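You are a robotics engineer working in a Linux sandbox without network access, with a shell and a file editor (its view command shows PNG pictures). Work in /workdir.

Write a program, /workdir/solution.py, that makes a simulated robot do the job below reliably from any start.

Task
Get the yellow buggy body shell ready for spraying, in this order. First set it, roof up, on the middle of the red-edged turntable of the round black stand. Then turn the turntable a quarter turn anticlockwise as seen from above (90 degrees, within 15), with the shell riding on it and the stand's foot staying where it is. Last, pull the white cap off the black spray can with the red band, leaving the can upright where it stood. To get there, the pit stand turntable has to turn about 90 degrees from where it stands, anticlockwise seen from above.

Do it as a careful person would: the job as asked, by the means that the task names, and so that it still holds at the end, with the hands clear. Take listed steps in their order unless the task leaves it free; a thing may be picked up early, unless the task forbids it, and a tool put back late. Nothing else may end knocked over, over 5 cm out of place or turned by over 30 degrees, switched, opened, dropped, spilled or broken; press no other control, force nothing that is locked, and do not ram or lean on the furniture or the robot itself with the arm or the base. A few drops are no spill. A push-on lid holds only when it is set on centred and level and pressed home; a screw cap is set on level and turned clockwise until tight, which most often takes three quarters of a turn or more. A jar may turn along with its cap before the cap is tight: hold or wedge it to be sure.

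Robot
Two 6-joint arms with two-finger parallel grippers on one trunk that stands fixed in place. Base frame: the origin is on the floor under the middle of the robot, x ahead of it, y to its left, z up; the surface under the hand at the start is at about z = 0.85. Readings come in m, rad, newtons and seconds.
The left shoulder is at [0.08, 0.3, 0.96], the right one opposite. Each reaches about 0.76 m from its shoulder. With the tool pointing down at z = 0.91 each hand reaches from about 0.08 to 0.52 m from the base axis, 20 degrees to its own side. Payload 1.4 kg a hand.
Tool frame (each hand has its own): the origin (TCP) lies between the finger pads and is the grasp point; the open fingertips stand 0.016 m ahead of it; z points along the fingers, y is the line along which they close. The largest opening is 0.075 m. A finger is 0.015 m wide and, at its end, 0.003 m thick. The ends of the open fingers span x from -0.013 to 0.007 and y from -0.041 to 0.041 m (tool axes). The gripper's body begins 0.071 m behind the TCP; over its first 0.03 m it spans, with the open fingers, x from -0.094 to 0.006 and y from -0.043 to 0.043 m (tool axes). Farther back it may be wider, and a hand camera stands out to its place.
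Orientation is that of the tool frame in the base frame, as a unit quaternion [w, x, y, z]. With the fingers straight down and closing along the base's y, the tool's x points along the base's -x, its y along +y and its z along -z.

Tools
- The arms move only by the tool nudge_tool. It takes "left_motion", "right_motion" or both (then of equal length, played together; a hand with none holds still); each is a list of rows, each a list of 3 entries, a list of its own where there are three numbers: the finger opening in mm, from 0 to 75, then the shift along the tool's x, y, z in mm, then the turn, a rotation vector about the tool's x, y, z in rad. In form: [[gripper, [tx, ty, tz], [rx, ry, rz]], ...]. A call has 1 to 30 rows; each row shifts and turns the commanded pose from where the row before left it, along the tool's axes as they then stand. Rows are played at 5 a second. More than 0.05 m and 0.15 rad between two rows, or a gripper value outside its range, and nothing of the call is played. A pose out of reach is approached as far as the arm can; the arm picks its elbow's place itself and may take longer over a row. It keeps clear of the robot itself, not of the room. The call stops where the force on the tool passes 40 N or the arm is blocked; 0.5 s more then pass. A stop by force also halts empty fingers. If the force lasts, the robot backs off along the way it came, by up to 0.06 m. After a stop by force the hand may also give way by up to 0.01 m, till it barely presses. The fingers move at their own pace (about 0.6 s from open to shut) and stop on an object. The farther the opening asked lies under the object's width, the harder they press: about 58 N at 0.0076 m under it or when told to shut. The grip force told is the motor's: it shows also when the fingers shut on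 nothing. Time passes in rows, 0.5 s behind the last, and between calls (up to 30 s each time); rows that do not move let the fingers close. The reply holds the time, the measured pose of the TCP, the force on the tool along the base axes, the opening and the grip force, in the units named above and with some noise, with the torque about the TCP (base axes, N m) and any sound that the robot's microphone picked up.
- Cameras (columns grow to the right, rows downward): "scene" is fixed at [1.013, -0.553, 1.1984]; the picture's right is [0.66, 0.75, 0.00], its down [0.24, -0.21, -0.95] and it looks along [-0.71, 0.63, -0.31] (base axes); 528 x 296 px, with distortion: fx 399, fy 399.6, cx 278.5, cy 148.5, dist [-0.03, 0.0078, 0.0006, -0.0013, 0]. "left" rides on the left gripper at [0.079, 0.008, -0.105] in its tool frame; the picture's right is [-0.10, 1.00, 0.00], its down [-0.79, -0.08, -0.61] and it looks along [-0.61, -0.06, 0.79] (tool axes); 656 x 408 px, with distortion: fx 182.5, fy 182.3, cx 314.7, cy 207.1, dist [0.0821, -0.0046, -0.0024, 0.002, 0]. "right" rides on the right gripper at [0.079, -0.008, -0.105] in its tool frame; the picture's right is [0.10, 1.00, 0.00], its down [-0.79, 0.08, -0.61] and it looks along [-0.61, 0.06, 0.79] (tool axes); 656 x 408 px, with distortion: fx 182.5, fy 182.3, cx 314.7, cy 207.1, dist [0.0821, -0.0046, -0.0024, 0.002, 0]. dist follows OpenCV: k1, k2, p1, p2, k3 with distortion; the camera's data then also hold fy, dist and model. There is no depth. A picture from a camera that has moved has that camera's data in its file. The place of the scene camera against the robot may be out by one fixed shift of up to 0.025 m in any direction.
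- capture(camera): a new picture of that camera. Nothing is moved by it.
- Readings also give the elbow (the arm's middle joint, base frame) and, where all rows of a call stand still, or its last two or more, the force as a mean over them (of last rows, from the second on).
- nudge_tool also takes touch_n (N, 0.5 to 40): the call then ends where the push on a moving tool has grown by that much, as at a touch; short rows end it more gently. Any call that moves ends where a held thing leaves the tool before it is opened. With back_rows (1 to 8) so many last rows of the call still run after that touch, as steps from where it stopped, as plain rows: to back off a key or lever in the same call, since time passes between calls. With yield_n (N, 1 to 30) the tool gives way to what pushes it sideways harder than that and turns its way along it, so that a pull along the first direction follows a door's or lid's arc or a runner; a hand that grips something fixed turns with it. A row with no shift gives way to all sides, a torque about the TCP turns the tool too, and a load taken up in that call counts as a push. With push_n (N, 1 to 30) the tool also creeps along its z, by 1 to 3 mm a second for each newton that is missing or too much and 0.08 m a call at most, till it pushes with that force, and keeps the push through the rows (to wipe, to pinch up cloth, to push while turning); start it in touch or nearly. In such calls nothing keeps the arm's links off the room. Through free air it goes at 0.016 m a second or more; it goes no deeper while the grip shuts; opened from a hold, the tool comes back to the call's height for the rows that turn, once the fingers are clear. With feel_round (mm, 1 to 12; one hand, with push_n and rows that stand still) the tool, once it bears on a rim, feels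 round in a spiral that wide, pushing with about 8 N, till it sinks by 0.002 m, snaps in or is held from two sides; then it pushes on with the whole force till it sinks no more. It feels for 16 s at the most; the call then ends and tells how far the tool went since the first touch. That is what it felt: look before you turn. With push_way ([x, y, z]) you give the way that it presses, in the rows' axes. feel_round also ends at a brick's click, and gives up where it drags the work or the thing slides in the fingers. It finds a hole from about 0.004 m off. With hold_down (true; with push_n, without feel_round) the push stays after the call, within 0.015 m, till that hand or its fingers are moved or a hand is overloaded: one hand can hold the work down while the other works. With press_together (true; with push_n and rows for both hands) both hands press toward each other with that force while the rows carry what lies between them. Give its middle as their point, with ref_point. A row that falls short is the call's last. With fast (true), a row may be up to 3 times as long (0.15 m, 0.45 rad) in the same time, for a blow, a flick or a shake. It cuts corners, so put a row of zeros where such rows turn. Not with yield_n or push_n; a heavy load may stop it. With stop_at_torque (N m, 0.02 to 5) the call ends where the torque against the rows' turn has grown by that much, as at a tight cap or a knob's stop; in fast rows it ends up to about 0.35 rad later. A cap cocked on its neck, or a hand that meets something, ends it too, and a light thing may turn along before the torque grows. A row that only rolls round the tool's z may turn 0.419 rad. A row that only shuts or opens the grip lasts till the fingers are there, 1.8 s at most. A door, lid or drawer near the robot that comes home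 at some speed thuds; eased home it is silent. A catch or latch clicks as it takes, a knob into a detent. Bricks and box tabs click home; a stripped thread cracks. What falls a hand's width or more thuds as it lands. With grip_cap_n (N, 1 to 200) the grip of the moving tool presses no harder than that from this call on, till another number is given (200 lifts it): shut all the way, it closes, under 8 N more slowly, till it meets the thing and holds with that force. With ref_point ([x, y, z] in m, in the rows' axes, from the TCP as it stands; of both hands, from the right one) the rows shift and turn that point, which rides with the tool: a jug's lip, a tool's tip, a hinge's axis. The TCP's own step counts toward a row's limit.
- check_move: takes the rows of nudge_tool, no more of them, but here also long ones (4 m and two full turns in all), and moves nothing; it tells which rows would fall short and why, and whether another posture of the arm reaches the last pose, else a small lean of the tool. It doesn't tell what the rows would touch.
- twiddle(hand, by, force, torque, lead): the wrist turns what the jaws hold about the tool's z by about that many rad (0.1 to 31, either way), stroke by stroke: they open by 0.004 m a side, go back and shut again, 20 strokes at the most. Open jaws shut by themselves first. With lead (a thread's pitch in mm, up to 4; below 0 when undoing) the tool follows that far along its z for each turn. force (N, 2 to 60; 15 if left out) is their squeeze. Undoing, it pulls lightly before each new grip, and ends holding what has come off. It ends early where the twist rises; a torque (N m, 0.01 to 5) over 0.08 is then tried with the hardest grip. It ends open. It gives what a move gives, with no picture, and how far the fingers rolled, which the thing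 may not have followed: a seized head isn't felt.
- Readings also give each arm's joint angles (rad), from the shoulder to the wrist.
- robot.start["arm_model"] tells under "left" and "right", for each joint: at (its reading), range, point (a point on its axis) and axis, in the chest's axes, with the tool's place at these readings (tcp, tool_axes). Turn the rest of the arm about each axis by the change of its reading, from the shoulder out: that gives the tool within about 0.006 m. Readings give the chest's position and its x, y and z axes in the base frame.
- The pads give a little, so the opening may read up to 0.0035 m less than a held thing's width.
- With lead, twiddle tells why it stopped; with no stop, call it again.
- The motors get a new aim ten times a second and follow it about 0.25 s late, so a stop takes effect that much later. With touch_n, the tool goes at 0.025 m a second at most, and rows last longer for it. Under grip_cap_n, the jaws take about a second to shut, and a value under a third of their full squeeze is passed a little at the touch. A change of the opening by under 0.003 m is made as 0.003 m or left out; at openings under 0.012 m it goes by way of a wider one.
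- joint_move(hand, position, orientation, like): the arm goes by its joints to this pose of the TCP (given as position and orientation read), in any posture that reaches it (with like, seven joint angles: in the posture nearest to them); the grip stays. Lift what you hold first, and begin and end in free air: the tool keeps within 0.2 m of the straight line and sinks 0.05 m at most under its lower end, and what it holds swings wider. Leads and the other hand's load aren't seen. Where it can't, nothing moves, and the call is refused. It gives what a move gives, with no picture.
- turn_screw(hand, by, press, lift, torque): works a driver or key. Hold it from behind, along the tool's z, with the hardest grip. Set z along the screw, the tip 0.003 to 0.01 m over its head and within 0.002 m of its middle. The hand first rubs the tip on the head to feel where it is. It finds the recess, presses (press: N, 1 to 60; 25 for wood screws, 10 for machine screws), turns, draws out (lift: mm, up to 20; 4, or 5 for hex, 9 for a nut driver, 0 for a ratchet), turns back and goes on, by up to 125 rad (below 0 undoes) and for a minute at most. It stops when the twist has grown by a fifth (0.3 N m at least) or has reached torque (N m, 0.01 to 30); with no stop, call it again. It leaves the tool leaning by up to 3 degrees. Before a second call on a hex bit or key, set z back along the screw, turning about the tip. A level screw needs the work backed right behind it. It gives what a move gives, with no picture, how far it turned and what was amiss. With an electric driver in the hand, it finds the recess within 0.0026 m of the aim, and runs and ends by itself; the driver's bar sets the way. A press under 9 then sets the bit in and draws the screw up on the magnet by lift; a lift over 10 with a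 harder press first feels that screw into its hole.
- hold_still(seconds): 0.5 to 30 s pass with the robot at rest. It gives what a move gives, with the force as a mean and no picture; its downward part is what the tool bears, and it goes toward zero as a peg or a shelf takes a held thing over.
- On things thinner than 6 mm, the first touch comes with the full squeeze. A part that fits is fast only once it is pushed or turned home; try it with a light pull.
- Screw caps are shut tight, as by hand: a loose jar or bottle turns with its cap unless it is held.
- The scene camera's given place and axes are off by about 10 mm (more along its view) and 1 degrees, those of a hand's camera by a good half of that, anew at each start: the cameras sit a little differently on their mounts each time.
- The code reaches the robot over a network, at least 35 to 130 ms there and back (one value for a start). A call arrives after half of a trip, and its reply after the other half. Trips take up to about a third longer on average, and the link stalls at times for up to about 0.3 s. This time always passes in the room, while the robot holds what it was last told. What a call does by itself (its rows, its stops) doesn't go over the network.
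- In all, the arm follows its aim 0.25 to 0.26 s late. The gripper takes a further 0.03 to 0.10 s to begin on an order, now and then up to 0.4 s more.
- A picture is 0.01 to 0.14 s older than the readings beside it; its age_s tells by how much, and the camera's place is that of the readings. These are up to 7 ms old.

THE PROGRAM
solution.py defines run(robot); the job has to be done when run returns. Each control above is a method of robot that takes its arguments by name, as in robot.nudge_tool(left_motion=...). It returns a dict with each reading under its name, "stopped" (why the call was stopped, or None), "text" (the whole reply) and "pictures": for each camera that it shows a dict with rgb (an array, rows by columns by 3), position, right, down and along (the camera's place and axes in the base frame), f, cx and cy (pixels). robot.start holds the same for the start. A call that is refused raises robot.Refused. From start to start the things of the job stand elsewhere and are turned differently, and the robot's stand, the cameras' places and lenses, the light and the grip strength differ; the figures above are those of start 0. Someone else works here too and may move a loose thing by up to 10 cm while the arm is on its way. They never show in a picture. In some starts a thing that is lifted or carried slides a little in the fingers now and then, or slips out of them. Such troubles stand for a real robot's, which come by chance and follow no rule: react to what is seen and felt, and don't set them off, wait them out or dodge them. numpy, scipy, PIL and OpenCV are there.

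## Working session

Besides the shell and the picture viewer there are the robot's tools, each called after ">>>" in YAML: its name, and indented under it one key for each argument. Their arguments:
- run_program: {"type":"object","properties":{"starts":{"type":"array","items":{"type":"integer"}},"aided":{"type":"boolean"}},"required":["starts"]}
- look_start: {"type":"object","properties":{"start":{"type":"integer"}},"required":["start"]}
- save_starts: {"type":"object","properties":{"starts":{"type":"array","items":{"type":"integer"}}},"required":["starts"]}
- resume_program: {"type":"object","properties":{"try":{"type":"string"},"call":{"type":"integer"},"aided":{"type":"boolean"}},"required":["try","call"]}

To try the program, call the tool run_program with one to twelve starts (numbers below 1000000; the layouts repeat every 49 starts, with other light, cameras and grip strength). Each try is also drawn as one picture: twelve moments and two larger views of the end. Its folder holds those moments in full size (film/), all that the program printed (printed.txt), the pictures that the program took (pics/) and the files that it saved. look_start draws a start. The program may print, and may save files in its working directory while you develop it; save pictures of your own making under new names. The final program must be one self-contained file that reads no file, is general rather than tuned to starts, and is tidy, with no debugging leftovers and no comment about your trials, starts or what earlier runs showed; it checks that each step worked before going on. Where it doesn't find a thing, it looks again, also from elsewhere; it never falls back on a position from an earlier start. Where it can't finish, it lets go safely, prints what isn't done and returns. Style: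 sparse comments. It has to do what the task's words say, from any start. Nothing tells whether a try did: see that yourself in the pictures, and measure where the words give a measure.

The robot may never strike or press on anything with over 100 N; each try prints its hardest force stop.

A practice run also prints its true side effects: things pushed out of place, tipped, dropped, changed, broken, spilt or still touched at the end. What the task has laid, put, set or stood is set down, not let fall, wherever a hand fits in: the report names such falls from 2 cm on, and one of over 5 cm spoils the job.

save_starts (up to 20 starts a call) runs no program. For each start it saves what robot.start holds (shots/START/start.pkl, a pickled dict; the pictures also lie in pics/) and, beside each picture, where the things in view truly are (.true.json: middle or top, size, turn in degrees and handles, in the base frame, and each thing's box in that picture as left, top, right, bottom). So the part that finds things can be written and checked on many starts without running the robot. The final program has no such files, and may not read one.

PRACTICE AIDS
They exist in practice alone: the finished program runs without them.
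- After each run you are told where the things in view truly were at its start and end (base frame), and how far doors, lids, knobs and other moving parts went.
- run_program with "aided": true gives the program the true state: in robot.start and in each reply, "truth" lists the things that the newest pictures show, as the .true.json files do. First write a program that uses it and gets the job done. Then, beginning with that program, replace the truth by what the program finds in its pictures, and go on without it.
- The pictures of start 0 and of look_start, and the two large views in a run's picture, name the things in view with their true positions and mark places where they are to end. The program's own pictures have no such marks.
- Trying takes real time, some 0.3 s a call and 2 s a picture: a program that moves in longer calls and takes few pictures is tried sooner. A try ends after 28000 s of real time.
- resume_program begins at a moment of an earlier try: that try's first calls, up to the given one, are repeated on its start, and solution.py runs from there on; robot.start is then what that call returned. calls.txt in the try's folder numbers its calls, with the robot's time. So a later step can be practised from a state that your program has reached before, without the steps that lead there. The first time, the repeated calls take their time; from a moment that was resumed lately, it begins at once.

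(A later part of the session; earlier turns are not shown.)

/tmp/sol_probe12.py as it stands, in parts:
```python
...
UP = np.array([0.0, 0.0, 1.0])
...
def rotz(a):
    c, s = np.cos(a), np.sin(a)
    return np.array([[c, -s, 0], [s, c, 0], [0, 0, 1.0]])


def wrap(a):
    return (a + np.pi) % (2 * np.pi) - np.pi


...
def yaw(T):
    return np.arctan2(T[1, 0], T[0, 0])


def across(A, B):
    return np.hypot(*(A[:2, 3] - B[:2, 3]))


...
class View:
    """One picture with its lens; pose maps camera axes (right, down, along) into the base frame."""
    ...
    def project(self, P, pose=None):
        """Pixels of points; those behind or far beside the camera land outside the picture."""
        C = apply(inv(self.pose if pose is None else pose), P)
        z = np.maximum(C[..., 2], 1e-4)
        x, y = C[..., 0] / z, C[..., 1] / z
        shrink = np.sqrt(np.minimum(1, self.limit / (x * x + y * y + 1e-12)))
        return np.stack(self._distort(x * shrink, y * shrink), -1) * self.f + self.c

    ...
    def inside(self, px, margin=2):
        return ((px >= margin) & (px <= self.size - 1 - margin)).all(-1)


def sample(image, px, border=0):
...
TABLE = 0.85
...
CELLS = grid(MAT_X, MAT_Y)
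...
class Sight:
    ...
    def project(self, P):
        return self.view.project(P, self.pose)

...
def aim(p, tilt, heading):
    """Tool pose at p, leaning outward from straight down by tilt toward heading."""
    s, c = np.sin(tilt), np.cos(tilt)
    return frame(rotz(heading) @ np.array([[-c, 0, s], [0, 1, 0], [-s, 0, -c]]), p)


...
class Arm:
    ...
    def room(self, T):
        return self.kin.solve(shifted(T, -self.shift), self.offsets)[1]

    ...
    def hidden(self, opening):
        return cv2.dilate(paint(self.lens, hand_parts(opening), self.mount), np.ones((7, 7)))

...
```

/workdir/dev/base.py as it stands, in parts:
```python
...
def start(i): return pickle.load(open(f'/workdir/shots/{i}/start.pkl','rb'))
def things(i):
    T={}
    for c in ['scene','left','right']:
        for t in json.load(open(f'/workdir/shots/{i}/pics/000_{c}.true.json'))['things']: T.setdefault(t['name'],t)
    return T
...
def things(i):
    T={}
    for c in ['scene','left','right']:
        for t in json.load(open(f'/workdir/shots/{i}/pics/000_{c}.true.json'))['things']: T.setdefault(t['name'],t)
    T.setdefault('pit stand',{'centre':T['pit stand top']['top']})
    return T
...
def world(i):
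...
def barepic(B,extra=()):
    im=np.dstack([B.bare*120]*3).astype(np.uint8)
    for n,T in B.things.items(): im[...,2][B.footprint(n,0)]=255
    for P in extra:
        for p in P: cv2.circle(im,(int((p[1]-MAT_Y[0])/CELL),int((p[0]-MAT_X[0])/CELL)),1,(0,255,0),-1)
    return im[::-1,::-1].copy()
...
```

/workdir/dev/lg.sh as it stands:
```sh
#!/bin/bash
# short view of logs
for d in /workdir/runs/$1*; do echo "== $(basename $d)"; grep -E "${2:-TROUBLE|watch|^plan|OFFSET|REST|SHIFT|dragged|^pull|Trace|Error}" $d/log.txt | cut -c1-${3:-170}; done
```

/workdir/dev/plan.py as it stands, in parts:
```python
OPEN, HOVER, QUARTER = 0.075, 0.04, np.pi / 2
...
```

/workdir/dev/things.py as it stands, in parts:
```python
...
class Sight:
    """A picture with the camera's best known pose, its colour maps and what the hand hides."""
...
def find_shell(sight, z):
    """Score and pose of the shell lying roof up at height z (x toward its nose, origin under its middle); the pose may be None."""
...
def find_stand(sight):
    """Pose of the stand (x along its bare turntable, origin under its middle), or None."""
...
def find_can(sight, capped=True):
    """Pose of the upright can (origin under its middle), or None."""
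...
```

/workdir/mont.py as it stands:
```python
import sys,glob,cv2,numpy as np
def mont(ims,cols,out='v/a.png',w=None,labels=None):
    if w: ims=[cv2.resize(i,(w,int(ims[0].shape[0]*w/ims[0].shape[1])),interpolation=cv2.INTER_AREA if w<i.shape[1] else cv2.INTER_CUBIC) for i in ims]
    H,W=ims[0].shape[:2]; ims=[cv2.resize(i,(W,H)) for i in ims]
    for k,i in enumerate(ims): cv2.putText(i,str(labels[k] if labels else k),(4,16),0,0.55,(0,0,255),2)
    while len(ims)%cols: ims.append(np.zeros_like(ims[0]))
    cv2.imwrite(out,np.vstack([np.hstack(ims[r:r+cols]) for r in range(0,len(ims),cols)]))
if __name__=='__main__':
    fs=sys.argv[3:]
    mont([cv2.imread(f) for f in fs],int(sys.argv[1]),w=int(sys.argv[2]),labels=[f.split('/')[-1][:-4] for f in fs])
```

>>> run_program:
  starts: [88,85,235,49,1055,1019]

```text
start 88: the program ran to its end; ended at 137 s after 58 calls; force stops 0; side effects: none; picture: runs/059_start88/film.png
truly, at the start (base frame, m): buggy body shell middle [0.411, -0.358, 0.872], turned -158.0 degrees; pit stand top top [0.52, -0.05, 0.902], turned -90.0 degrees; pit stand turntable middle [0.52, -0.05, 0.897], turned to -0.0 degrees (shut 0.0, open 360.0); red spray paint can middle [0.379, 0.168, 0.939], turned -100.0 degrees; lid middle [0.379, 0.168, 1.023], turned -100.0 degrees; kitchen scale middle [0.74, 0.24, 0.859], turned -90.0 degrees; pliers middle [0.638, 0.008, 0.858], turned -84.0 degrees; pit stand middle [0.52, -0.05, 0.871], turned -90.0 degrees; ribbed front wheel middle [0.69, -0.5, 0.877], turned 0.0 degrees; front suspension arm middle [0.688, -0.463, 0.875], turned to -0.1 degrees (shut -2.0, open 11.0); tie rod middle [0.705, -0.468, 0.877], slid to -0.0 (shut -0.007, open 0.007); steering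 bellcrank middle [0.715, -0.434, 0.872], turned to -0.0 degrees (shut -25.0, open 25.0); steering bellcrank middle [0.714, -0.414, 0.872], turned to -0.0 degrees (shut -25.0, open 25.0); ribbed front wheel middle [0.688, -0.352, 0.877], turned -3.0 degrees; servo horn middle [0.739, -0.435, 0.873], turned to -0.0 degrees (shut -30.0, open 30.0)
truly, at the end (base frame, m): buggy body shell middle [0.519, -0.056, 0.924], turned -40.0 degrees; pit stand top top [0.52, -0.05, 0.902], turned -91.0 degrees; pit stand turntable middle [0.52, -0.05, 0.897], turned to -1.3 degrees (shut 0.0, open 360.0); red spray paint can middle [0.379, 0.168, 0.939], turned -100.0 degrees; pit stand middle [0.52, -0.05, 0.871], turned -90.0 degrees; lid middle [0.379, 0.168, 1.023], turned -100.0 degrees; pliers middle [0.638, 0.008, 0.858], turned -84.0 degrees; servo tester switch middle [0.722, -0.161, 0.868], slid to 0.0 (shut 0.0, open 0.008); servo tester knob middle [0.739, -0.165, 0.872], turned to -0.0 degrees (shut -70.0, open 70.0); servo tester middle [0.74, -0.165, 0.86], turned -90.0 degrees; ribbed front wheel middle [0.688, -0.352, 0.877], turned -3.0 degrees; front suspension arm middle [0.686, -0.386, 0.875], turned to -0.1 degrees (shut -2.0, open 11.0); steering bellcrank middle [0.714, -0.414, 0.872], turned to -0.0 degrees (shut -25.0, open 25.0); servo lead middle [0.763, -0.384, 0.872]; steering bellcrank middle [0.715, -0.434, 0.872], turned to -0.0 degrees (shut -25.0, open 25.0); kitchen scale middle [0.74, 0.24, 0.859], turned -90.0 degrees
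truly, parts that move: pit stand turntable turns from 0 (shut) to 360 (open) degrees: -0 at the start, -1.3 to -0 on the way, -1.3 at the end; front suspension arm turns from -2 (shut) to 11 (open) degrees: -0.1 at the start, -0.1 to -0.1 on the way, -0.1 at the end; tie rod slides from -7 (shut) to 7 (open) mm: -0 at the start, -0 to -0 on the way, -0 at the end; steering bellcrank turns from -25 (shut) to 25 (open) degrees: -0 at the start, -0 to -0 on the way, -0 at the end; steering bellcrank turns from -25 (shut) to 25 (open) degrees: -0 at the start, -0 to -0 on the way, -0 at the end; servo horn turns from -30 (shut) to 30 (open) degrees: -0 at the start, -0 to -0 on the way, -0 at the end; kitchen scale tare button slides from 0 (shut) to 2 (open) mm: -0 at the start, -0 to -0 on the way, -0 at the end; servo tester switch slides from 0 (shut) to 8 (open) mm: 0 at the start, 0 to 0 on the way, 0 at the end

start 85: the program ran to its end; ended at 74 s after 40 calls; force stops 0; side effects: none; picture: runs/059_start85/film.png
truly, at the start (base frame, m): buggy body shell middle [0.479, -0.268, 0.872], turned -153.0 degrees; pit stand top top [0.57, -0.05, 0.902], turned -90.0 degrees; pit stand turntable middle [0.57, -0.05, 0.897], turned to -0.0 degrees (shut 0.0, open 360.0); red spray paint can middle [0.574, 0.246, 0.939], turned 116.0 degrees; lid middle [0.574, 0.246, 1.023], turned 116.0 degrees; pit stand middle [0.57, -0.05, 0.871], turned -90.0 degrees; kitchen scale middle [0.79, 0.24, 0.859], turned -90.0 degrees; pliers middle [0.688, 0.008, 0.858], turned -84.0 degrees; ribbed front wheel middle [0.74, -0.5, 0.877], turned 0.0 degrees; front suspension arm middle [0.738, -0.463, 0.875], turned to -0.1 degrees (shut -2.0, open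 11.0); front suspension arm middle [0.736, -0.386, 0.875], turned to -0.1 degrees (shut -2.0, open 11.0); steering bellcrank middle [0.765, -0.434, 0.872], turned to -0.0 degrees (shut -25.0, open 25.0); ribbed front wheel middle [0.738, -0.352, 0.877], turned -3.0 degrees; steering bellcrank middle [0.764, -0.414, 0.872], turned to -0.0 degrees (shut -25.0, open 25.0)
truly, at the end (base frame, m): buggy body shell middle [0.56, -0.056, 0.924], turned -41.0 degrees; pit stand top top [0.57, -0.05, 0.902], turned -92.0 degrees; pit stand turntable middle [0.57, -0.05, 0.897], turned to -1.7 degrees (shut 0.0, open 360.0); red spray paint can middle [0.574, 0.246, 0.939], turned 116.0 degrees; pit stand middle [0.57, -0.05, 0.871], turned -90.0 degrees; pliers middle [0.688, 0.008, 0.858], turned -84.0 degrees; lid middle [0.574, 0.246, 1.023], turned 116.0 degrees; servo tester switch middle [0.772, -0.161, 0.868], slid to 0.0 (shut 0.0, open 0.008); servo tester knob middle [0.789, -0.165, 0.872], turned to -0.0 degrees (shut -70.0, open 70.0); servo tester middle [0.79, -0.165, 0.86], turned -90.0 degrees; kitchen scale tare button middle [0.704, 0.185, 0.869], slid to -0.0 (shut 0.0, open 0.002); wheel nut middle [0.738, -0.343, 0.878], turned -3.0 degrees; ribbed front wheel middle [0.738, -0.352, 0.877], turned -3.0 degrees; steering bellcrank middle [0.764, -0.414, 0.872], turned to -0.0 degrees (shut -25.0, open 25.0)
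truly, parts that move: pit stand turntable turns from 0 (shut) to 360 (open) degrees: -0 at the start, -1.7 to -0 on the way, -1.7 at the end; front suspension arm turns from -2 (shut) to 11 (open) degrees: -0.1 at the start, -0.1 to -0.1 on the way, -0.1 at the end; front suspension arm turns from -2 (shut) to 11 (open) degrees: -0.1 at the start, -0.1 to -0.1 on the way, -0.1 at the end; steering bellcrank turns from -25 (shut) to 25 (open) degrees: -0 at the start, -0 to -0 on the way, -0 at the end; steering bellcrank turns from -25 (shut) to 25 (open) degrees: -0 at the start, -0 to -0 on the way, -0 at the end; kitchen scale tare button slides from 0 (shut) to 2 (open) mm: -0 at the start, -0 to -0 on the way, -0 at the end; servo tester switch slides from 0 (shut) to 8 (open) mm: 0 at the start, 0 to 0 on the way, 0 at the end; servo tester knob turns from -70 (shut) to 70 (open) degrees: -0 at the start, -0 to -0 on the way, -0 at the end

start 235: the program ran to its end; ended at 136 s after 56 calls; force stops 0; side effects: none; picture: runs/059_start235/film.png
truly, at the start (base frame, m): buggy body shell middle [0.411, -0.358, 0.872], turned -158.0 degrees; pit stand top top [0.52, -0.05, 0.902], turned -90.0 degrees; pit stand turntable middle [0.52, -0.05, 0.897], turned to -0.0 degrees (shut 0.0, open 360.0); red spray paint can middle [0.379, 0.168, 0.939], turned -100.0 degrees; lid middle [0.379, 0.168, 1.023], turned -100.0 degrees; kitchen scale middle [0.74, 0.24, 0.859], turned -90.0 degrees; pliers middle [0.638, 0.008, 0.858], turned -84.0 degrees; pit stand middle [0.52, -0.05, 0.871], turned -90.0 degrees; ribbed front wheel middle [0.69, -0.5, 0.877], turned 0.0 degrees; front suspension arm middle [0.688, -0.463, 0.875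], turned to -0.1 degrees (shut -2.0, open 11.0); tie rod middle [0.705, -0.468, 0.877], slid to -0.0 (shut -0.007, open 0.007); front suspension arm middle [0.686, -0.386, 0.875], turned to -0.1 degrees (shut -2.0, open 11.0); steering rack middle [0.702, -0.424, 0.87], slid to -0.0 (shut -0.007, open 0.007); steering bellcrank middle [0.715, -0.434, 0.872], turned to -0.0 degrees (shut -25.0, open 25.0); steering bellcrank middle [0.714, -0.414, 0.872], turned to -0.0 degrees (shut -25.0, open 25.0); ribbed front wheel middle [0.688, -0.352, 0.877], turned -3.0 degrees
truly, at the end (base frame, m): buggy body shell middle [0.515, -0.053, 0.924], turned -40.0 degrees; pit stand top top [0.52, -0.05, 0.902], turned -90.0 degrees; pit stand turntable middle [0.52, -0.05, 0.897], turned to -0.4 degrees (shut 0.0, open 360.0); red spray paint can middle [0.379, 0.168, 0.939], turned -100.0 degrees; pit stand middle [0.52, -0.05, 0.871], turned -90.0 degrees; lid middle [0.379, 0.168, 1.023], turned -100.0 degrees; pliers middle [0.638, 0.008, 0.858], turned -84.0 degrees; servo tester switch middle [0.722, -0.161, 0.868], slid to 0.0 (shut 0.0, open 0.008); servo tester knob middle [0.739, -0.165, 0.872], turned to -0.0 degrees (shut -70.0, open 70.0); servo tester middle [0.74, -0.165, 0.86], turned -90.0 degrees; ribbed front wheel middle [0.688, -0.352, 0.877], turned -3.0 degrees; kitchen scale tare button middle [0.654, 0.185, 0.869], slid to -0.0 (shut 0.0, open 0.002); front suspension arm middle [0.686, -0.386, 0.875], turned to -0.1 degrees (shut -2.0, open 11.0); tie rod middle [0.702, -0.381, 0.877], slid to -0.0 (shut -0.007, open 0.007); steering bellcrank middle [0.714, -0.414, 0.872], turned to -0.0 degrees (shut -25.0, open 25.0); steering rack middle [0.702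, -0.424, 0.87], slid to -0.0 (shut -0.007, open 0.007)
truly, parts that move: pit stand turntable turns from 0 (shut) to 360 (open) degrees: -0 at the start, -0.4 to -0 on the way, -0.4 at the end; front suspension arm turns from -2 (shut) to 11 (open) degrees: -0.1 at the start, -0.1 to -0.1 on the way, -0.1 at the end; tie rod slides from -7 (shut) to 7 (open) mm: -0 at the start, -0 to -0 on the way, -0 at the end; front suspension arm turns from -2 (shut) to 11 (open) degrees: -0.1 at the start, -0.1 to -0.1 on the way, -0.1 at the end; steering rack slides from -7 (shut) to 7 (open) mm: -0 at the start, -0 to -0 on the way, -0 at the end; steering bellcrank turns from -25 (shut) to 25 (open) degrees: -0 at the start, -0 to -0 on the way, -0 at the end; steering bellcrank turns from -25 (shut) to 25 (open) degrees: -0 at the start, -0 to -0 on the way, -0 at the end; drag link slides from -6 (shut) to 6 (open) mm: -0 at the start, -0 to -0 on the way, -0 at the end

start 49: the program ran to its end; ended at 118 s after 69 calls; force stops 0; side effects: none; picture: runs/059_start49/film.png
truly, at the start (base frame, m): buggy body shell middle [0.542, -0.24, 0.872], turned -157.0 degrees; pit stand top top [0.52, -0.05, 0.902], turned -90.0 degrees; pit stand turntable middle [0.52, -0.05, 0.897], turned to -0.0 degrees (shut 0.0, open 360.0); red spray paint can middle [0.548, 0.181, 0.939], turned -96.0 degrees; lid middle [0.548, 0.181, 1.023], turned -96.0 degrees; pit stand middle [0.52, -0.05, 0.871], turned -90.0 degrees; kitchen scale tare button middle [0.654, 0.185, 0.869], slid to -0.0 (shut 0.0, open 0.002); ribbed front wheel middle [0.688, -0.352, 0.877], turned -3.0 degrees; front suspension arm middle [0.686, -0.386, 0.875], turned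 to -0.1 degrees (shut -2.0, open 11.0); tie rod middle [0.702, -0.381, 0.877], slid to -0.0 (shut -0.007, open 0.007); front suspension arm middle [0.688, -0.463, 0.875], turned to -0.1 degrees (shut -2.0, open 11.0); steering knuckle middle [0.69, -0.49, 0.877], turned to -0.0 degrees (shut -25.0, open 25.0); kitchen scale middle [0.74, 0.24, 0.859], turned -90.0 degrees; tie rod middle [0.705, -0.468, 0.877], slid to -0.0 (shut -0.007, open 0.007); servo tester switch middle [0.722, -0.161, 0.868], slid to 0.0 (shut 0.0, open 0.008); ribbed front wheel middle [0.69, -0.5, 0.877], turned 0.0 degrees
truly, at the end (base frame, m): buggy body shell middle [0.517, -0.056, 0.924], turned -39.0 degrees; pit stand top top [0.52, -0.05, 0.902], turned -95.0 degrees; pit stand turntable middle [0.52, -0.05, 0.897], turned to -4.6 degrees (shut 0.0, open 360.0); red spray paint can middle [0.548, 0.181, 0.939], turned -96.0 degrees; pit stand middle [0.52, -0.05, 0.871], turned -90.0 degrees; pliers middle [0.638, 0.008, 0.858], turned -84.0 degrees; lid middle [0.548, 0.181, 1.023], turned -96.0 degrees; servo tester switch middle [0.722, -0.161, 0.868], slid to 0.0 (shut 0.0, open 0.008); servo tester knob middle [0.739, -0.165, 0.872], turned to -0.0 degrees (shut -70.0, open 70.0); servo tester middle [0.74, -0.165, 0.86], turned -90.0 degrees; kitchen scale tare button middle [0.654, 0.185, 0.869], slid to -0.0 (shut 0.0, open 0.002); wheel nut middle [0.688, -0.343, 0.878], turned -3.0 degrees; ribbed front wheel middle [0.688, -0.352, 0.877], turned -3.0 degrees; front suspension arm middle [0.686, -0.386, 0.875], turned to -0.1 degrees (shut -2.0, open 11.0); tie rod middle [0.702, -0.381, 0.877], slid to -0.0 (shut -0.007, open 0.007)
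truly, parts that move: pit stand turntable turns from 0 (shut) to 360 (open) degrees: -0 at the start, -4.6 to -0 on the way, -4.6 at the end; kitchen scale tare button slides from 0 (shut) to 2 (open) mm: -0 at the start, -0 to -0 on the way, -0 at the end; front suspension arm turns from -2 (shut) to 11 (open) degrees: -0.1 at the start, -0.1 to -0.1 on the way, -0.1 at the end; tie rod slides from -7 (shut) to 7 (open) mm: -0 at the start, -0 to -0 on the way, -0 at the end; front suspension arm turns from -2 (shut) to 11 (open) degrees: -0.1 at the start, -0.1 to -0.1 on the way, -0.1 at the end; steering knuckle turns from -25 (shut) to 25 (open) degrees: -0 at the start, -0 to -0 on the way, -0 at the end; servo tester switch slides from 0 (shut) to 8 (open) mm: 0 at the start, 0 to 0 on the way, 0 at the end; servo tester knob turns from -70 (shut) to 70 (open) degrees: -0 at the start, -0 to -0 on the way, -0 at the end
TROUBLE the shell slides in the fingers

start 1055: the program ran to its end; ended at 75 s after 42 calls; force stops 0; side effects: none; picture: runs/059_start1055/film.png
truly, at the start (base frame, m): buggy body shell middle [0.56, -0.306, 0.872], turned -156.0 degrees; pit stand top top [0.62, -0.1, 0.902], turned -90.0 degrees; pit stand turntable middle [0.62, -0.1, 0.897], turned to -0.0 degrees (shut 0.0, open 360.0); red spray paint can middle [0.637, 0.104, 0.939], turned 161.0 degrees; pit stand middle [0.62, -0.1, 0.871], turned -90.0 degrees; lid middle [0.637, 0.104, 1.023], turned 161.0 degrees; kitchen scale tare button middle [0.754, 0.135, 0.869], slid to -0.0 (shut 0.0, open 0.002); ribbed front wheel middle [0.788, -0.402, 0.877], turned -3.0 degrees; pliers middle [0.738, -0.042, 0.858], turned -84.0 degrees;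 servo tester switch middle [0.822, -0.211, 0.868], slid to 0.0 (shut 0.0, open 0.008); front suspension arm middle [0.788, -0.513, 0.875], turned to -0.1 degrees (shut -2.0, open 11.0); steering bellcrank middle [0.814, -0.464, 0.872], turned to -0.0 degrees (shut -25.0, open 25.0); servo tester knob middle [0.839, -0.215, 0.872], turned to -0.0 degrees (shut -70.0, open 70.0)
truly, at the end (base frame, m): buggy body shell middle [0.62, -0.103, 0.924], turned -39.0 degrees; pit stand top top [0.62, -0.1, 0.902], turned -88.0 degrees; pit stand turntable middle [0.62, -0.1, 0.897], turned to 2.2 degrees (shut 0.0, open 360.0); red spray paint can middle [0.637, 0.104, 0.939], turned 161.0 degrees; pit stand middle [0.62, -0.1, 0.871], turned -90.0 degrees; pliers middle [0.738, -0.042, 0.858], turned -84.0 degrees; lid middle [0.637, 0.104, 1.023], turned 161.0 degrees; servo tester switch middle [0.822, -0.211, 0.868], slid to 0.0 (shut 0.0, open 0.008); servo tester knob middle [0.839, -0.215, 0.872], turned to -0.0 degrees (shut -70.0, open 70.0); servo tester middle [0.84, -0.215, 0.86], turned -90.0 degrees; ribbed front wheel middle [0.788, -0.402, 0.877], turned -3.0 degrees; steering bellcrank middle [0.814, -0.464, 0.872], turned to -0.0 degrees (shut -25.0, open 25.0); servo lead middle [0.863, -0.434, 0.872]; steering bellcrank middle [0.815, -0.484, 0.872], turned to -0.0 degrees (shut -25.0, open 25.0); kitchen scale middle [0.84, 0.19, 0.859], turned -90.0 degrees; front suspension arm middle [0.788, -0.513, 0.875], turned to -0.1 degrees (shut -2.0, open 11.0)
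truly, parts that move: pit stand turntable turns from 0 (shut) to 360 (open) degrees: -0 at the start, -0 to 2.2 on the way, 2.2 at the end; kitchen scale tare button slides from 0 (shut) to 2 (open) mm: -0 at the start, -0 to -0 on the way, -0 at the end; servo tester switch slides from 0 (shut) to 8 (open) mm: 0 at the start, 0 to 0 on the way, 0 at the end; front suspension arm turns from -2 (shut) to 11 (open) degrees: -0.1 at the start, -0.1 to -0.1 on the way, -0.1 at the end; steering bellcrank turns from -25 (shut) to 25 (open) degrees: -0 at the start, -0 to -0 on the way, -0 at the end; servo tester knob turns from -70 (shut) to 70 (open) degrees: -0 at the start, -0 to -0 on the way, -0 at the end; front suspension arm turns from -2 (shut) to 11 (open) degrees: -0.1 at the start, -0.1 to -0.1 on the way, -0.1 at the end; steering bellcrank turns from -25 (shut) to 25 (open) degrees: -0 at the start, -0 to -0 on the way, -0 at the end

start 1019: the program ran to its end; ended at 98 s after 48 calls; force stops 0; side effects: none; picture: runs/059_start1019/film.png
truly, at the start (base frame, m): buggy body shell middle [0.411, -0.358, 0.872], turned -158.0 degrees; pit stand top top [0.52, -0.05, 0.902], turned -90.0 degrees; pit stand turntable middle [0.52, -0.05, 0.897], turned to -0.0 degrees (shut 0.0, open 360.0); red spray paint can middle [0.379, 0.168, 0.939], turned -100.0 degrees; lid middle [0.379, 0.168, 1.023], turned -100.0 degrees; kitchen scale tare button middle [0.654, 0.185, 0.869], slid to -0.0 (shut 0.0, open 0.002); kitchen scale middle [0.74, 0.24, 0.859], turned -90.0 degrees; pliers middle [0.638, 0.008, 0.858], turned -84.0 degrees; pit stand middle [0.52, -0.05, 0.871], turned -90.0 degrees; front suspension arm middle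 [0.686, -0.386, 0.875], turned to -0.1 degrees (shut -2.0, open 11.0); ribbed front wheel middle [0.688, -0.352, 0.877], turned -3.0 degrees
truly, at the end (base frame, m): buggy body shell middle [0.516, -0.059, 0.924], turned -40.0 degrees; pit stand top top [0.52, -0.05, 0.902], turned -90.0 degrees; pit stand turntable middle [0.52, -0.05, 0.897], turned to -0.1 degrees (shut 0.0, open 360.0); red spray paint can middle [0.379, 0.168, 0.939], turned -100.0 degrees; pit stand middle [0.52, -0.05, 0.871], turned -90.0 degrees; lid middle [0.379, 0.168, 1.023], turned -100.0 degrees; pliers middle [0.638, 0.008, 0.858], turned -84.0 degrees; servo tester switch middle [0.722, -0.161, 0.868], slid to 0.0 (shut 0.0, open 0.008); servo tester knob middle [0.739, -0.165, 0.872], turned to -0.0 degrees (shut -70.0, open 70.0); servo tester middle [0.74, -0.165, 0.86], turned -90.0 degrees; kitchen scale tare button middle [0.654, 0.185, 0.869], slid to -0.0 (shut 0.0, open 0.002); ribbed front wheel middle [0.688, -0.352, 0.877], turned -3.0 degrees; front suspension arm middle [0.686, -0.386, 0.875], turned to -0.1 degrees (shut -2.0, open 11.0); kitchen scale middle [0.74, 0.24, 0.859], turned -90.0 degrees; servo lead middle [0.763, -0.384, 0.872]
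truly, parts that move: pit stand turntable turns from 0 (shut) to 360 (open) degrees: -0 at the start, -0.1 to -0 on the way, -0.1 at the end; kitchen scale tare button slides from 0 (shut) to 2 (open) mm: -0 at the start, -0 to -0 on the way, -0 at the end; front suspension arm turns from -2 (shut) to 11 (open) degrees: -0.1 at the start, -0.1 to -0.1 on the way, -0.1 at the end; servo tester switch slides from 0 (shut) to 8 (open) mm: 0 at the start, 0 to 0 on the way, 0 at the end; servo tester knob turns from -70 (shut) to 70 (open) degrees: -0 at the start, -0 to -0 on the way, -0 at the end; front suspension arm turns from -2 (shut) to 11 (open) degrees: -0.1 at the start, -0.1 to -0.1 on the way, -0.1 at the end; front suspension arm turns from -2 (shut) to 11 (open) degrees: -0.1 at the start, -0.1 to -0.1 on the way, -0.1 at the end; battery strap turns from 0 (shut) to 115 (open) degrees: -0 at the start, -0 to -0 on the way, -0 at the end
```

```bash
cd /workdir; dev/lg.sh 059 "TROUBLE|skimmed|^plan|OFFSET|leaning|pinched" 130
```

```text
== 059_start1019
  leaning 1.55 0
  leaning 1.55 0
plan [  43. -130.] None
pinched dz -3.0 right t 65.0 p [ 0.4105 -0.3719  0.8895] lead [-2.3  1.4 -4.2] F [-0.6 -0.5  1.1] op 0.0455 
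skimmed 13.0 right t 73.1 p [ 0.4583 -0.2079  0.9025] lead [ 4.5  0.2 -0.3] F [-5.5  0.2 -0.4] op 0.0442 
OFFSET [-8.5 -3.2]
== 059_start1055
plan [  53. -129.] None
pinched dz -4.1 right t 46.2 p [ 0.5618 -0.3164  0.8884] lead [-0.5  1.5 -5.1] F [-1.1  0.2  2.1] op 0.0452 
skimmed 15.6 right t 52.4 p [ 0.5727 -0.2585  0.9039] lead [ 0.7  2.  -3.7] F [-10.    2.3  -1.7] op 0.0443 
OFFSET [-0.  -2.1]
== 059_start235
  leaning 1.55 0
  leaning 1.55 0
  leaning 1.55 0
  leaning 1.55 0
  leaning 1.55 0
  leaning 1.55 0
plan [  43. -130.] None
pinched dz -2.4 right t 108.9 p [ 0.4091 -0.3735  0.8901] lead [ 0.2  0.  -1.6] F [-0.5  0.8  1.1] op 0.0455 
skimmed 15.8 right t 114.3 p [ 0.4605 -0.2101  0.9059] lead [ 2.3  0.7 -0.4] F [-5.3 -0.5 -0.5] op 0.0455 
OFFSET [-4.9  1.7]
== 059_start49
plan [  49. -130.] None
pinched dz -3.4 right t 47.7 p [ 0.5469 -0.2521  0.8891] lead [-0.6  1.3 -2.5] F [3.6 2.8 1.7] op 0.0453 
skimmed 10.6 right t 54.2 p [ 0.4874 -0.2125  0.8997] lead [-0.6  1.9  3.9] F [ 9.  -2.9  0.1] op 0.0421 
TROUBLE the shell slides in the fingers
plan [  43. -129.] None
pinched dz -2.6 right t 94.5 p [ 0.4903 -0.2159  0.8899] lead [ 1. -1. -1.] F [-2.7 -0.1  0.1] op 0.0445 
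skimmed 12.1 right t 95.9 p [ 0.4894 -0.215   0.9019] lead [-0.2 -0.3  4.1] F [ 4.  -0.7 -0.1] op 0.0445 
OFFSET [-5.4 -1.7]
== 059_start85
plan [  49. -130.] None
pinched dz -2.7 right t 46.8 p [ 0.4834 -0.2797  0.8898] lead [-0.8 -0.3 -2.6] F [-3.1 -1.7  0.4] op 0.046 
skimmed 15.5 right t 52.2 p [ 0.504  -0.2046  0.9052] lead [ 3.4  0.6 -1.1] F [-5.3  1.1  0.3] op 0.0445 
OFFSET [-9.5  3.4]
== 059_start88
  leaning 1.55 0
  leaning 1.55 0
  leaning 1.55 0
  leaning 1.55 0
  leaning 1.55 0
  leaning 1.55 0
plan [  43. -130.] None
pinched dz -3.7 right t 106.0 p [ 0.4083 -0.372   0.8888] lead [-1.2  0.9 -2.6] F [-2.3 -0.3  1.1] op 0.0451 
skimmed 16.1 right t 114.0 p [ 0.4574 -0.2095  0.905 ] lead [ 3.9  0.4 -1.8] F [-6.5 -1.1 -0.3] op 0.0451 
OFFSET [-4.1 -2.8]
```

```bash
cd /workdir; sed -n 1,45p runs/059_start88/log.txt | cut -c1-150; sed -n '/^def find_shell/,/^def fit_stand\|^def stand/p' dev/things.py | head -150
```

```text
#0 look left lev True area 0.043 True miss [-7.7  0.1 -1.  -0.2] dq [-0.2 -0.4  0.3  0.2  1.8 -2. ] [ 1.9 -7.4 -4.1]
  spot can [0.384  0.1673 0.8483] -0.0 
#1 look right lev True area 0.065 True miss [-1.4 -0.8 -0.7 -1. ] dq [-1.1 -0.2  0.  -0.2  0.  -1.3] [-4.3  6.6 -0.3]
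  spot can [0.3774 0.1635 0.8509] -0.0 
  spot stand [ 0.517  -0.0534  0.8501] -179.4 
  leaning 1.55 0
  spot shell MISS
#2 look right lev True area 0.065 True miss [-0.1 -0.1 -0.1  0.2] dq [-1.2 -0.3  0.  -0.2 -0.  -1.5] [-4.2  6.7 -0.3]
  leaning 1.55 0
  spot shell MISS
#3 look left lev True area 0.043 True miss [-2.7 -0.  -0.4  0.1] dq [-0.3 -0.   0.3 -0.4  1.9 -2. ] [-1.8 -7.  -4.1]
  leaning 1.55 0
  spot shell MISS
#4 look right lev True area 0.071 True miss [-1.8  0.4 -0.5  0.5] dq [-0.7 -0.1 -0.  -0.6 -0.1 -1.2] [-6.2  2.9 -0.3]
  leaning 1.55 0
  spot shell MISS
#5 look left lev True area 0.040 True miss [10.6  0.   1.7  0.4] dq [-0.4 -0.7  0.2  1.5  2.  -1.9] [ 7.3 -7.9 -1.4]
  leaning 1.55 0
  spot shell MISS
#6 look right lev True area 0.053 True miss [-3.4 -0.3 -0.3 -0.4] dq [-0.9  0.3 -0.  -0.9  0.1 -1.3] [-9.   3.7 -0.2]
  leaning 1.55 0
  spot shell MISS
#7 look left lev True area 0.040 True miss [-8.  -0.2 -0.6  0.6] dq [-0.5 -0.   0.3  0.1  2.1 -1.8] [ 0.8 -5.2 -3.5]
  spot shell [ 0.4234 -0.3527  0.85  ] 112.1 
#8 look right lev True area 0.066 True miss [-1.1 -0.  -0.2 -0.3] dq [-0.9  0.3 -0.  -1.   0.2 -1.2] [-9.6  4.1  0.1]
  spot stand [ 0.5194 -0.0522  0.85  ] -179.8 
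  spot can MISS
#9 look right lev True area 0.070 True miss [ 2.5  0.3 -0.1 -0. ] dq [-0.9  0.2 -0.1 -0.7  0.  -1.2] [-9.2  3.2  0.5]
  spot shell [ 0.4071 -0.3639  0.85  ] 111.9 
plan [  43. -130.] None
#10 look left lev True area 0.039 True miss [-0.9  0.2  0.5  0.1] dq [-0.4 -0.1  0.3  0.5  2.1 -1.7] [ 2.6 -5.5 -3.5]
  spot stand [ 0.5244 -0.047   0.8499] -178.8 
#11 look right lev True area 0.036 True miss [ 1.1  0.3 -0.8  0.2] dq [-0.4  0.1 -0.1 -0.8  0.2 -0.7] [-10.4   0.1   0.2]
follow share 0.86 shift [4.2 1.3 2.4] 0.1
  spot shell [ 0.4043 -0.3605  0.85  ] 112.0 
pinched dz -3.7 right t 106.0 p [ 0.4083 -0.372   0.8888] lead [-1.2  0.9 -2.6] F [-2.3 -0.3  1.1] op 0.0451 
CARRY 114.0 moved [ 47. 163.  17.] head [-68.  70.] tilt [43. 43.] op 0.0451 0.0451 q [0.02 0.22 0.   2.03 0.58 2.26 1.09] [ 0.04  0.38  0.    1.75  0
skimmed 16.1 right t 114.0 p [ 0.4574 -0.2095  0.905 ] lead [ 3.9  0.4 -1.8] F [-6.5 -1.1 -0.3] op 0.0451 
CARRY 115.8 moved [ 2.  1. 50.] head [70. 70.] tilt [43. 43.] op 0.0451 0.0451 q [ 0.04  0.38  0.    1.75  0.7   0.87 -1.06] [ 0.04  0.36  0.    1.58 
CARRY 117.2 moved [ 1. -1.  2.] head [70. 70.] tilt [43. 43.] op 0.0451 0.0451 q [ 0.04  0.36  0.    1.58  0.9   0.87 -1.06] [ 0.04  0.35  0.    1.57 
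CARRY 119.6 moved [ 58. 156.  10.] head [70. 50.] tilt [43. 43.] op 0.0451 0.0451 q [ 0.04  0.35  0.    1.57  0.91  0.88 -1.06] [ 0.43  0.53  0.    1.
#12 look right lev True area 0.047 True miss [-3.5 -0.1  0.3  0. ] dq [-0.3  0.6 -0.1 -1.1  0.3 -0.7] [-11.5  -0.5   1.1]
CARRY 121.0 moved [  3.   1. -10.] head [50. 50.] tilt [43. 42.] op 0.0451 0.0451 q [ 0.43  0.53  0.    1.33  0.59  1.27 -0.34] [ 0.43  0.56  0.    1.
CARRY 121.8 moved [-0.  1.  0.] head [50. 50.] tilt [42. 42.] op 0.0451 0.0451 q [ 0.43  0.56  0.    1.33  0.58  1.27 -0.34] [ 0.43  0.55  0.    1.33 
#13 look left lev True area 0.040 True miss [-0.9  0.1  0.2  0.2] dq [-0.4 -0.1  0.3  0.5  2.1 -1.7] [ -2.7 -11.1  -3.5]
def find_shell(sight, z):
    """Score and pose of the shell lying roof up at height z (x toward its nose, origin under its middle); the pose may be None."""
    best = (1.2, None)
    for patch in yellow_patches(sight):
        c = np.median(sight.view.on_plane(np.argwhere(patch)[::5, ::-1], z + 0.018, sight.pose), axis=0)
        if best[0] > 1.6 or not (0.15 < c[0] < 0.9 and abs(c[1]) < 0.7):
            continue
        score = lambda x: shell_overlap(sight, lying(x, z), patch[::2, ::2])
        starts = [[c[0], c[1], a] for a in np.arange(12) * np.pi / 6]
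        for _, x in sorted((climb(score, x, [0.012, 0.012, 0.26], 1) for x in starts), key=lambda t: -t[0])[:4]:
            overlap, x = climb(score, x, [0.006, 0.006, 0.1], 3)
            if overlap > 0.55:
                S, share = fit_shell(sight, lying(x, z))
                if sight.shows(sight.project(apply(S, SHELL_RIM))).mean() > 0.6:
                    best = max(best, (overlap + share, S), key=lambda t: t[0])
    return best


LOOSE_FIT = (0.01, 0.01, 0.004, 0.08, 0.08, 0.1)


def leaning(x):
    """Pose of the shell with this place, yaw, pitch and roll, its lowest point on the mat."""
    R = rotz(x[2]) @ rot([0, x[3], 0]) @ rot([x[4], 0, 0])
    return frame(R, [x[0], x[1], TABLE - (np.vstack([SHELL_RIM, *WING]) @ R[2]).min()])


def find_leaning_shell(sight, P):
    """Score and pose of the shell where it leans on the stand P; the pose may be None."""
    best, sight = (1.55, None), copy(sight)
    plate = paint(sight.view, [np.vstack([rectangle(PLATE, z, [1])[0] for z in (PLATE_Z[0], PAD_Z)])], inv(P) @ sight.pose)
    sight.hidden = sight.hidden | plate & (sight.yellow < 0.4)
    middle = lambda patch: np.median(sight.view.on_plane(np.argwhere(patch)[::5, ::-1], TABLE + 0.05, sight.pose), axis=0)
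    for patch in [patch for patch in yellow_patches(sight) if across(frame(p=middle(patch)), P) < 0.15][:2]:
        score = lambda x: shell_overlap(sight, leaning(x), patch[::2, ::2])
        starts = [[*middle(patch)[:2], a, *lean] for a in np.arange(8) * np.pi / 4 for lean in ((0.4, 0), (-0.4, 0), (0, 0.55), (0, -0.55))]
        for _, x in sorted((climb(score, x, [0.014, 0.014, 0.3, 0.15, 0.2], 1) for x in starts), key=lambda t: -t[0])[:6]:
            overlap, x = climb(score, x, [0.007, 0.007, 0.15, 0.08, 0.12], 3)
            S = leaning(x)
            for _ in range(2):
                S, share = fit_shell(sight, S, sigma=LOOSE_FIT)
            propped = from_stand(apply(inv(P) @ S, SHELL_RIM)).min() < 0.012 and abs(apply(S, SHELL_RIM)[:, 2].min() - TABLE) < 0.015
            if propped and 0.6 < S[2, 2] < 0.997:
                best = max(best, (overlap + share, S), key=lambda t: t[0])
    return best


PLATE, PLATE_Z = np.array([0.055, 0.0385]), (0.0442, 0.0482)
PAD, PAD_Z = np.array([0.052, 0.035]), 0.052
FOOT_RADIUS, FOOT_Z = 0.062, 0.007
SIDES = np.array([[1, 0], [0, 1], [-1, 0], [0, -1]])


def rectangle(half, z, places=np.linspace(-0.9, 0.9, 9)):
    """Points round a level rectangle, their outward directions and the directions of its sides."""
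    u = np.asarray(places)[None, :, None]
    run = SIDES[:, ::-1] * [-1, 1]
    lift = lambda a: np.column_stack([a.reshape(-1, 2), np.zeros(4 * u.size)])
    return lift((SIDES[:, None] + u * run[:, None]) * half) + UP * z, lift(SIDES[:, None] + 0 * u), lift(run[:, None] + 0 * u)


def circle(radius, z, count=48):
    a = np.arange(count) * 2 * np.pi / count
    out = np.column_stack([np.cos(a), np.sin(a), 0 * a])
    return out * radius + UP * z, out, np.cross(UP, out)


def edge_set(sight, T, shape, toward=None):
    """Pixels of a model edge and its normals in the picture, signed by a direction of the model."""
    P, out, run = shape
    px, t = sight.normals(apply(T, P), run @ T[:3, :3].T)
    n = t[:, ::-1] * [1, -1]
    way = sight.normals(apply(T, P), (out if toward is None else toward + 0 * out) @ T[:3, :3].T)[1]
    return px, n * np.sign((n * way).sum(1))[:, None]


def facing(sight, T, shape):
    look = apply(inv(T), sight.pose[:3, 3]) - shape[0]
    return (look * shape[1]).sum(1) / np.linalg.norm(look[:, :2], axis=1)


def fit_edges(sight, T, features, sigma, spans):
    """Fits a model given as features(T, span) -> [(shape, toward, search, which points)]; tells which points hold."""
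    x = np.zeros(6)
    for span in spans:
        found = []
        for k, (shape, toward, search, use) in enumerate(features(nudge(T, x), span)):
            px, n = edge_set(sight, nudge(T, x), shape, toward)
            use = use & sight.shows(px)
            if use.any():
                d, clear = search(px[use], n[use], span)
                found.append((shape[0][use], px[use] + n[use] * d[:, None], n[use], np.clip(clear, 0, 1) ** 2, np.full(use.sum(), k)))
        if not found:
            return T, np.zeros(0, bool), np.zeros(0, int)
        P, goal, n, w, kind = (np.concatenate(a) for a in zip(*found))
        x, r = fit_step(lambda x: sight.project(apply(nudge(T, x), P)), x, goal, n, w / 2, sigma, 0.4 * span)
    return nudge(T, x), (abs(r) < 1.5) & (w > 0.15), kind


def fit_stand(sight, T, spans=(5, 4, 3, 3), turn=1e-4):
```

```bash
cd /workdir; export OMP_NUM_THREADS=1; cat > dev/t132.py <<'EOF'
exec(open('dev/base.py').read())
for i in range(int(sys.argv[1]),49,2):
    v=View(start(i)['pictures']['scene']); si=Sight(v,v.pose); B,L,R=world(i); t=time.time()
    sc,S=find_shell(si,TABLE); P=find_stand(si); C=find_can(si,capped=True)
    e=lambda T,n:'-' if T is None else f'{1000*across(T,B.things[n]):.0f}'
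    print(i,'shell',e(S,'shell'),'' if S is None else round(np.degrees(wrap(yaw(S)-yaw(B.things['shell'])))),round(sc,2),'stand',e(P,'stand'),'can',e(C,'can'),round(time.time()-t,1),end=' | ',flush=True)
EOF
python3 dev/t132.py 0 > /tmp/a.txt 2>&1 & python3 dev/t132.py 1 > /tmp/b.txt 2>&1; wait; cat /tmp/a.txt /tmp/b.txt; sed -n '/^def yellow_patches/,/^def find_shell/p' dev/things.py
```

```text
0 shell 56 -1 1.71 stand 66 can 130 1.4 | 2 shell 28 0 1.76 stand 28 can 65 1.4 | 4 shell 30 -3 1.51 stand 41 can 111 2.6 | 6 shell 8 -2 1.65 stand 9 can - 1.5 | 8 shell -  1.2 stand 37 can 44 2.3 | 10 shell 22 -1 1.81 stand 22 can 32 1.4 | 12 shell 58 -1 1.74 stand 44 can - 1.5 | 14 shell 19 0 1.69 stand 23 can 26 1.7 | 16 shell 109 0 1.58 stand 146 can 275 2.6 | 18 shell 127 5 1.47 stand 81 can - 3.3 | 20 shell 13 1 1.58 stand 9 can 13 2.0 | 22 shell 64 -2 1.6 stand 25 can 40 1.7 | 24 shell 10 -2 1.7 stand 7 can 5 1.6 | 26 shell 67 -1 1.48 stand 74 can - 2.6 | 28 shell 80 0 1.7 stand 58 can 88 1.5 | 30 shell 9 0 1.71 stand 5 can 6 1.7 | 32 shell 39 -1 1.54 stand 60 can 128 2.8 | 34 shell 59 1 1.74 stand 44 can - 2.0 | 36 shell 42 -1 1.57 stand 46 can 64 2.2 | 38 shell 12 0 1.63 stand 11 can 8 1.8 | 40 shell 8 1 1.69 stand - can 49 1.7 | 42 shell 22 1 1.67 stand 17 can 16 1.4 | 44 shell 29 0 1.65 stand 25 can 42 2.4 | 46 shell 73 -1 1.39 stand - can 115 2.4 | 48 shell 7 0 1.63 stand 7 can 35 1.9 | 1 shell 40 0 1.53 stand 48 can 97 2.3 | 3 shell 28 -1 1.75 stand 25 can 37 1.6 | 5 shell 91 3 1.45 stand - can 367 2.2 | 7 shell 7 -1 1.76 stand 1 can - 1.4 | 9 shell 27 1 1.73 stand 35 can 76 2.0 | 11 shell 75 0 1.63 stand 62 can 32 1.5 | 13 shell 79 4 1.38 stand 61 can - 2.6 | 15 shell 47 0 1.78 stand 63 can 124 1.5 | 17 shell 47 -4 1.46 stand 42 can 21 2.6 | 19 shell 6 -1 1.76 stand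 17 can - 1.5 | 21 shell 49 -1 1.62 stand 53 can - 1.8 | 23 shell 17 -2 1.74 stand 24 can 36 1.1 | 25 shell 11 -2 1.63 stand 2 can 26 1.9 | 27 shell 12 0 1.61 stand 11 can 4 1.4 | 29 shell 17 -1 1.84 stand 17 can 16 1.9 | 31 shell 40 1 1.68 stand - can - 1.6 | 33 shell 60 1 1.62 stand 47 can 28 2.6 | 35 shell 25 0 1.74 stand 25 can 21 1.5 | 37 shell 43 0 1.71 stand 35 can 26 1.4 | 39 shell 5 0 1.48 stand 8 can 19 2.5 | 41 shell 58 0 1.27 stand 71 can 132 2.5 | 43 shell 29 0 1.61 stand 36 can - 1.5 | 45 shell 67 0 1.61 stand 45 can - 2.0 | 47 shell 20 -1 1.81 stand 20 can 19 1.9 | def yellow_patches(sight):
    """Yellow patches, largest first, with the stripes and windows in them filled: each without and with its glare."""
    shown = sight.hidden == 0
    r, g, b = sight.view.rgb.astype(np.float32).transpose(2, 0, 1)
    strong = ((sight.yellow > 0.75) & shown & (g - b > 0.45 * (r - b))).astype(np.uint8)
    strong = cv2.morphologyEx(strong, cv2.MORPH_OPEN, np.ones((2, 2)))
    for bridge, least, spread in ((7, 0.55, 1), (7, 0.25, 6), (25, 0.35, 1)):
        _, labels, stats, _ = cv2.connectedComponentsWithStats(cv2.dilate(strong, np.ones((bridge, bridge))))
        for k in 1 + np.argsort(-stats[1:, cv2.CC_STAT_AREA])[:4]:
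            size = max(3, int(0.16 * np.sqrt(stats[k, cv2.CC_STAT_AREA]))) | 1
            disc = cv2.getStructuringElement(cv2.MORPH_ELLIPSE, (size, size))
            patch = (cv2.dilate((labels == k).astype(np.uint8), disc, iterations=spread) > 0) & (sight.yellow > least) & shown
            patch = binary_fill_holes(cv2.morphologyEx(patch.astype(np.uint8), cv2.MORPH_CLOSE, disc))
            if patch.sum() > 120:
                yield patch & shown


def silhouette(view, parts, P, C):
    """Those of the points P that lie on the outline of the parts, their pixels and outward normals, and the parts' mask."""
    mask = paint(view, parts, C, zoom=2)
    rims = cv2.findContours(mask, cv2.RETR_EXTERNAL, cv2.CHAIN_APPROX_NONE)[0]
    rim = np.concatenate([c[::8, 0] for c in rims] + [np.zeros((1, 2), int)])
    soft = cv2.GaussianBlur(mask.astype(np.float32), (0, 0), 3)
    n = -np.column_stack([g[rim[:, 1], rim[:, 0]] for g in np.gradient(soft)[::-1]])
    n /= np.linalg.norm(n, axis=1, keepdims=True) + 1e-9
    px = view.project(P, C)
    k = cKDTree(px).query((rim + 0.5) / 2 - 0.5, 5)[1]
    k = k[np.arange(len(k)), (px[k] * n[:, None]).sum(-1).argmax(1)]
    return P[k], px[k], n, cv2.dilate(mask[::2, ::2], np.ones((5, 5)))


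def shell_edges(sight, S, span):
    """Points of the shell's hull, marks and wing at pose S, and where the picture has their edges."""
    view, C = sight.view, inv(S) @ sight.pose
    *hull, hull_mask = silhouette(view, HULL, SKIN.reshape(-1, 3), C)
    *wing, wing_mask = silhouette(view, WING, WING_RIMS, C)
    W, along, middle, facing = MARKS
    px, look = view.project(W, C), C[:3, 3] - W
    n = (view.project(W + 0.01 * along, C) - px)[:, ::-1] * [1, -1]
    n *= np.sign(((view.project(middle, C) - px) * n).sum(1))[:, None] / (np.linalg.norm(n, axis=1, keepdims=True) + 1e-9)
    kinds = [(*hull, sight.yellow, 0.8, (hull[0][:, 0] > -0.07) & (sample(wing_mask, hull[1]) == 0)),
             (W, px, n, sight.yellow, 0.8, ((look * facing).sum(1) > 0.4 * np.linalg.norm(look, axis=1)) & (sample(wing_mask, px) == 0)),
             (*wing, sight.white, 0, (sample(hull_mask, wing[1]) == 0) | (C[0, 3] < -0.07))]
    found = []
    for P, px, n, image, bleed, use in kinds:
        use = use & sight.shows(px, 5)
        if use.any():
            d, height = find_edges(image, px[use], n[use], span, 1.0)
            found.append((P[use], px[use] + n[use] * (d[:, None] - bleed), n[use], np.clip(height / 0.5, 0, 1) ** 2))
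    return [np.concatenate(a) for a in zip(*found)]


def fit_shell(sight, S, spans=(8, 5, 4, 3), sigma=(0.01, 0.01, 0.0015, 0.008, 0.008, 0.1)):
    """Refines a pose of the shell; also gives the share of its edges that the picture bears out."""
    x = np.zeros(6)
    for span in spans:
        edges = shell_edges(sight, nudge(S, x), span)
        if not edges:
            return S, 0.0
        P, goal, n, w = edges
        x, r = fit_step(lambda x: sight.project(apply(nudge(S, x), P)), x, goal, n, w / 2, sigma, 0.4 * span)
    return nudge(S, x), ((abs(r) < 2) & (w > 0.2)).sum() / max(len(r), 30)


def track_shell(sight, S, **options):
    """The same where the pose at hand may be many pixels out."""
    return max((fit_shell(sight, S @ frame(p=[d, 0, 0]), (14, 9, 6, 4, 3), **options) for d in (-0.006, 0, 0.006)), key=lambda t: t[1])


def tail_offset(sight, S, side):
    """How far toward this side the picture has the end of the shell's tail from where the pose S has it."""
    way, rim = -np.sign(S[:3, 0] @ side), apply(S, SHELL_RIM)
    to = rim - sight.pose[:3, 3]
    P = rim[(way * to @ side / np.linalg.norm(to, axis=1)).argmax()] + np.outer([0.002, 0.004, 0.006], UP) + 0.003 * way * side
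    px, n = sight.normals(P, way * side)
    return way * np.median(find_edges(sight.yellow, px, n, 10, 1.0)[0]) * 0.001 / np.linalg.norm(sight.project(P + 0.001 * side) - px, axis=1).mean()


def climb(score, x, steps, halvings):
    x, steps = np.array(x, float), np.array(steps, float)
    best = score(x)
    for _ in range(halvings):
        for _ in range(8):
            start = best
            for move in np.vstack([np.diag(steps), -np.diag(steps)]):
                s = score(x + move)
                if s > best:
                    best, x = s, x + move
            if best == start:
                break
        steps /= 2
    return best, x


def lying(x, z):
    return frame(rotz(x[2]), [x[0], x[1], z])


def find_shell(sight, z):
```

```bash
cd /workdir; export OMP_NUM_THREADS=1; cat > dev/t133.py <<'EOF'
exec(open('dev/base.py').read())
B,L,R=world(39)
def lookout(arm, reach, inward, tilt=.65, h=.26):
    heading = inward * -np.sign(arm.kin.base[1])
    return aim(arm.kin.base * [1, 1, 0] + reach * rotz(heading)[:, 0] + UP * (TABLE + h), tilt, heading)
ims=[]
for p in [(0.3,0.25),(0.42,0),(0.42,.55),(.3,-.3),(.47,.85),(.26,0,.3),(.3,-.15,.2),(.3,.4,.25),(.24,-.2,.4)]:
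    T=lookout(R,*p); px=R.lens.project(CELLS+UP*.02,T@R.mount); seen=R.lens.inside(px,3)&(sample(R.hidden(OPEN),px)==0)
    B.bare=seen; im=barepic(B)[50:350,120:680].copy(); cv2.putText(im,f'{p} room {R.room(T):.2f}',(5,20),0,.6,(255,255,0),2); ims.append(cv2.resize(im,None,fx=.75,fy=.75))
cv2.imwrite('v/a.png',np.vstack([np.hstack(ims[k:k+3]) for k in range(0,9,3)]))
EOF
python3 dev/t133.py
```

```text
(no output)
```

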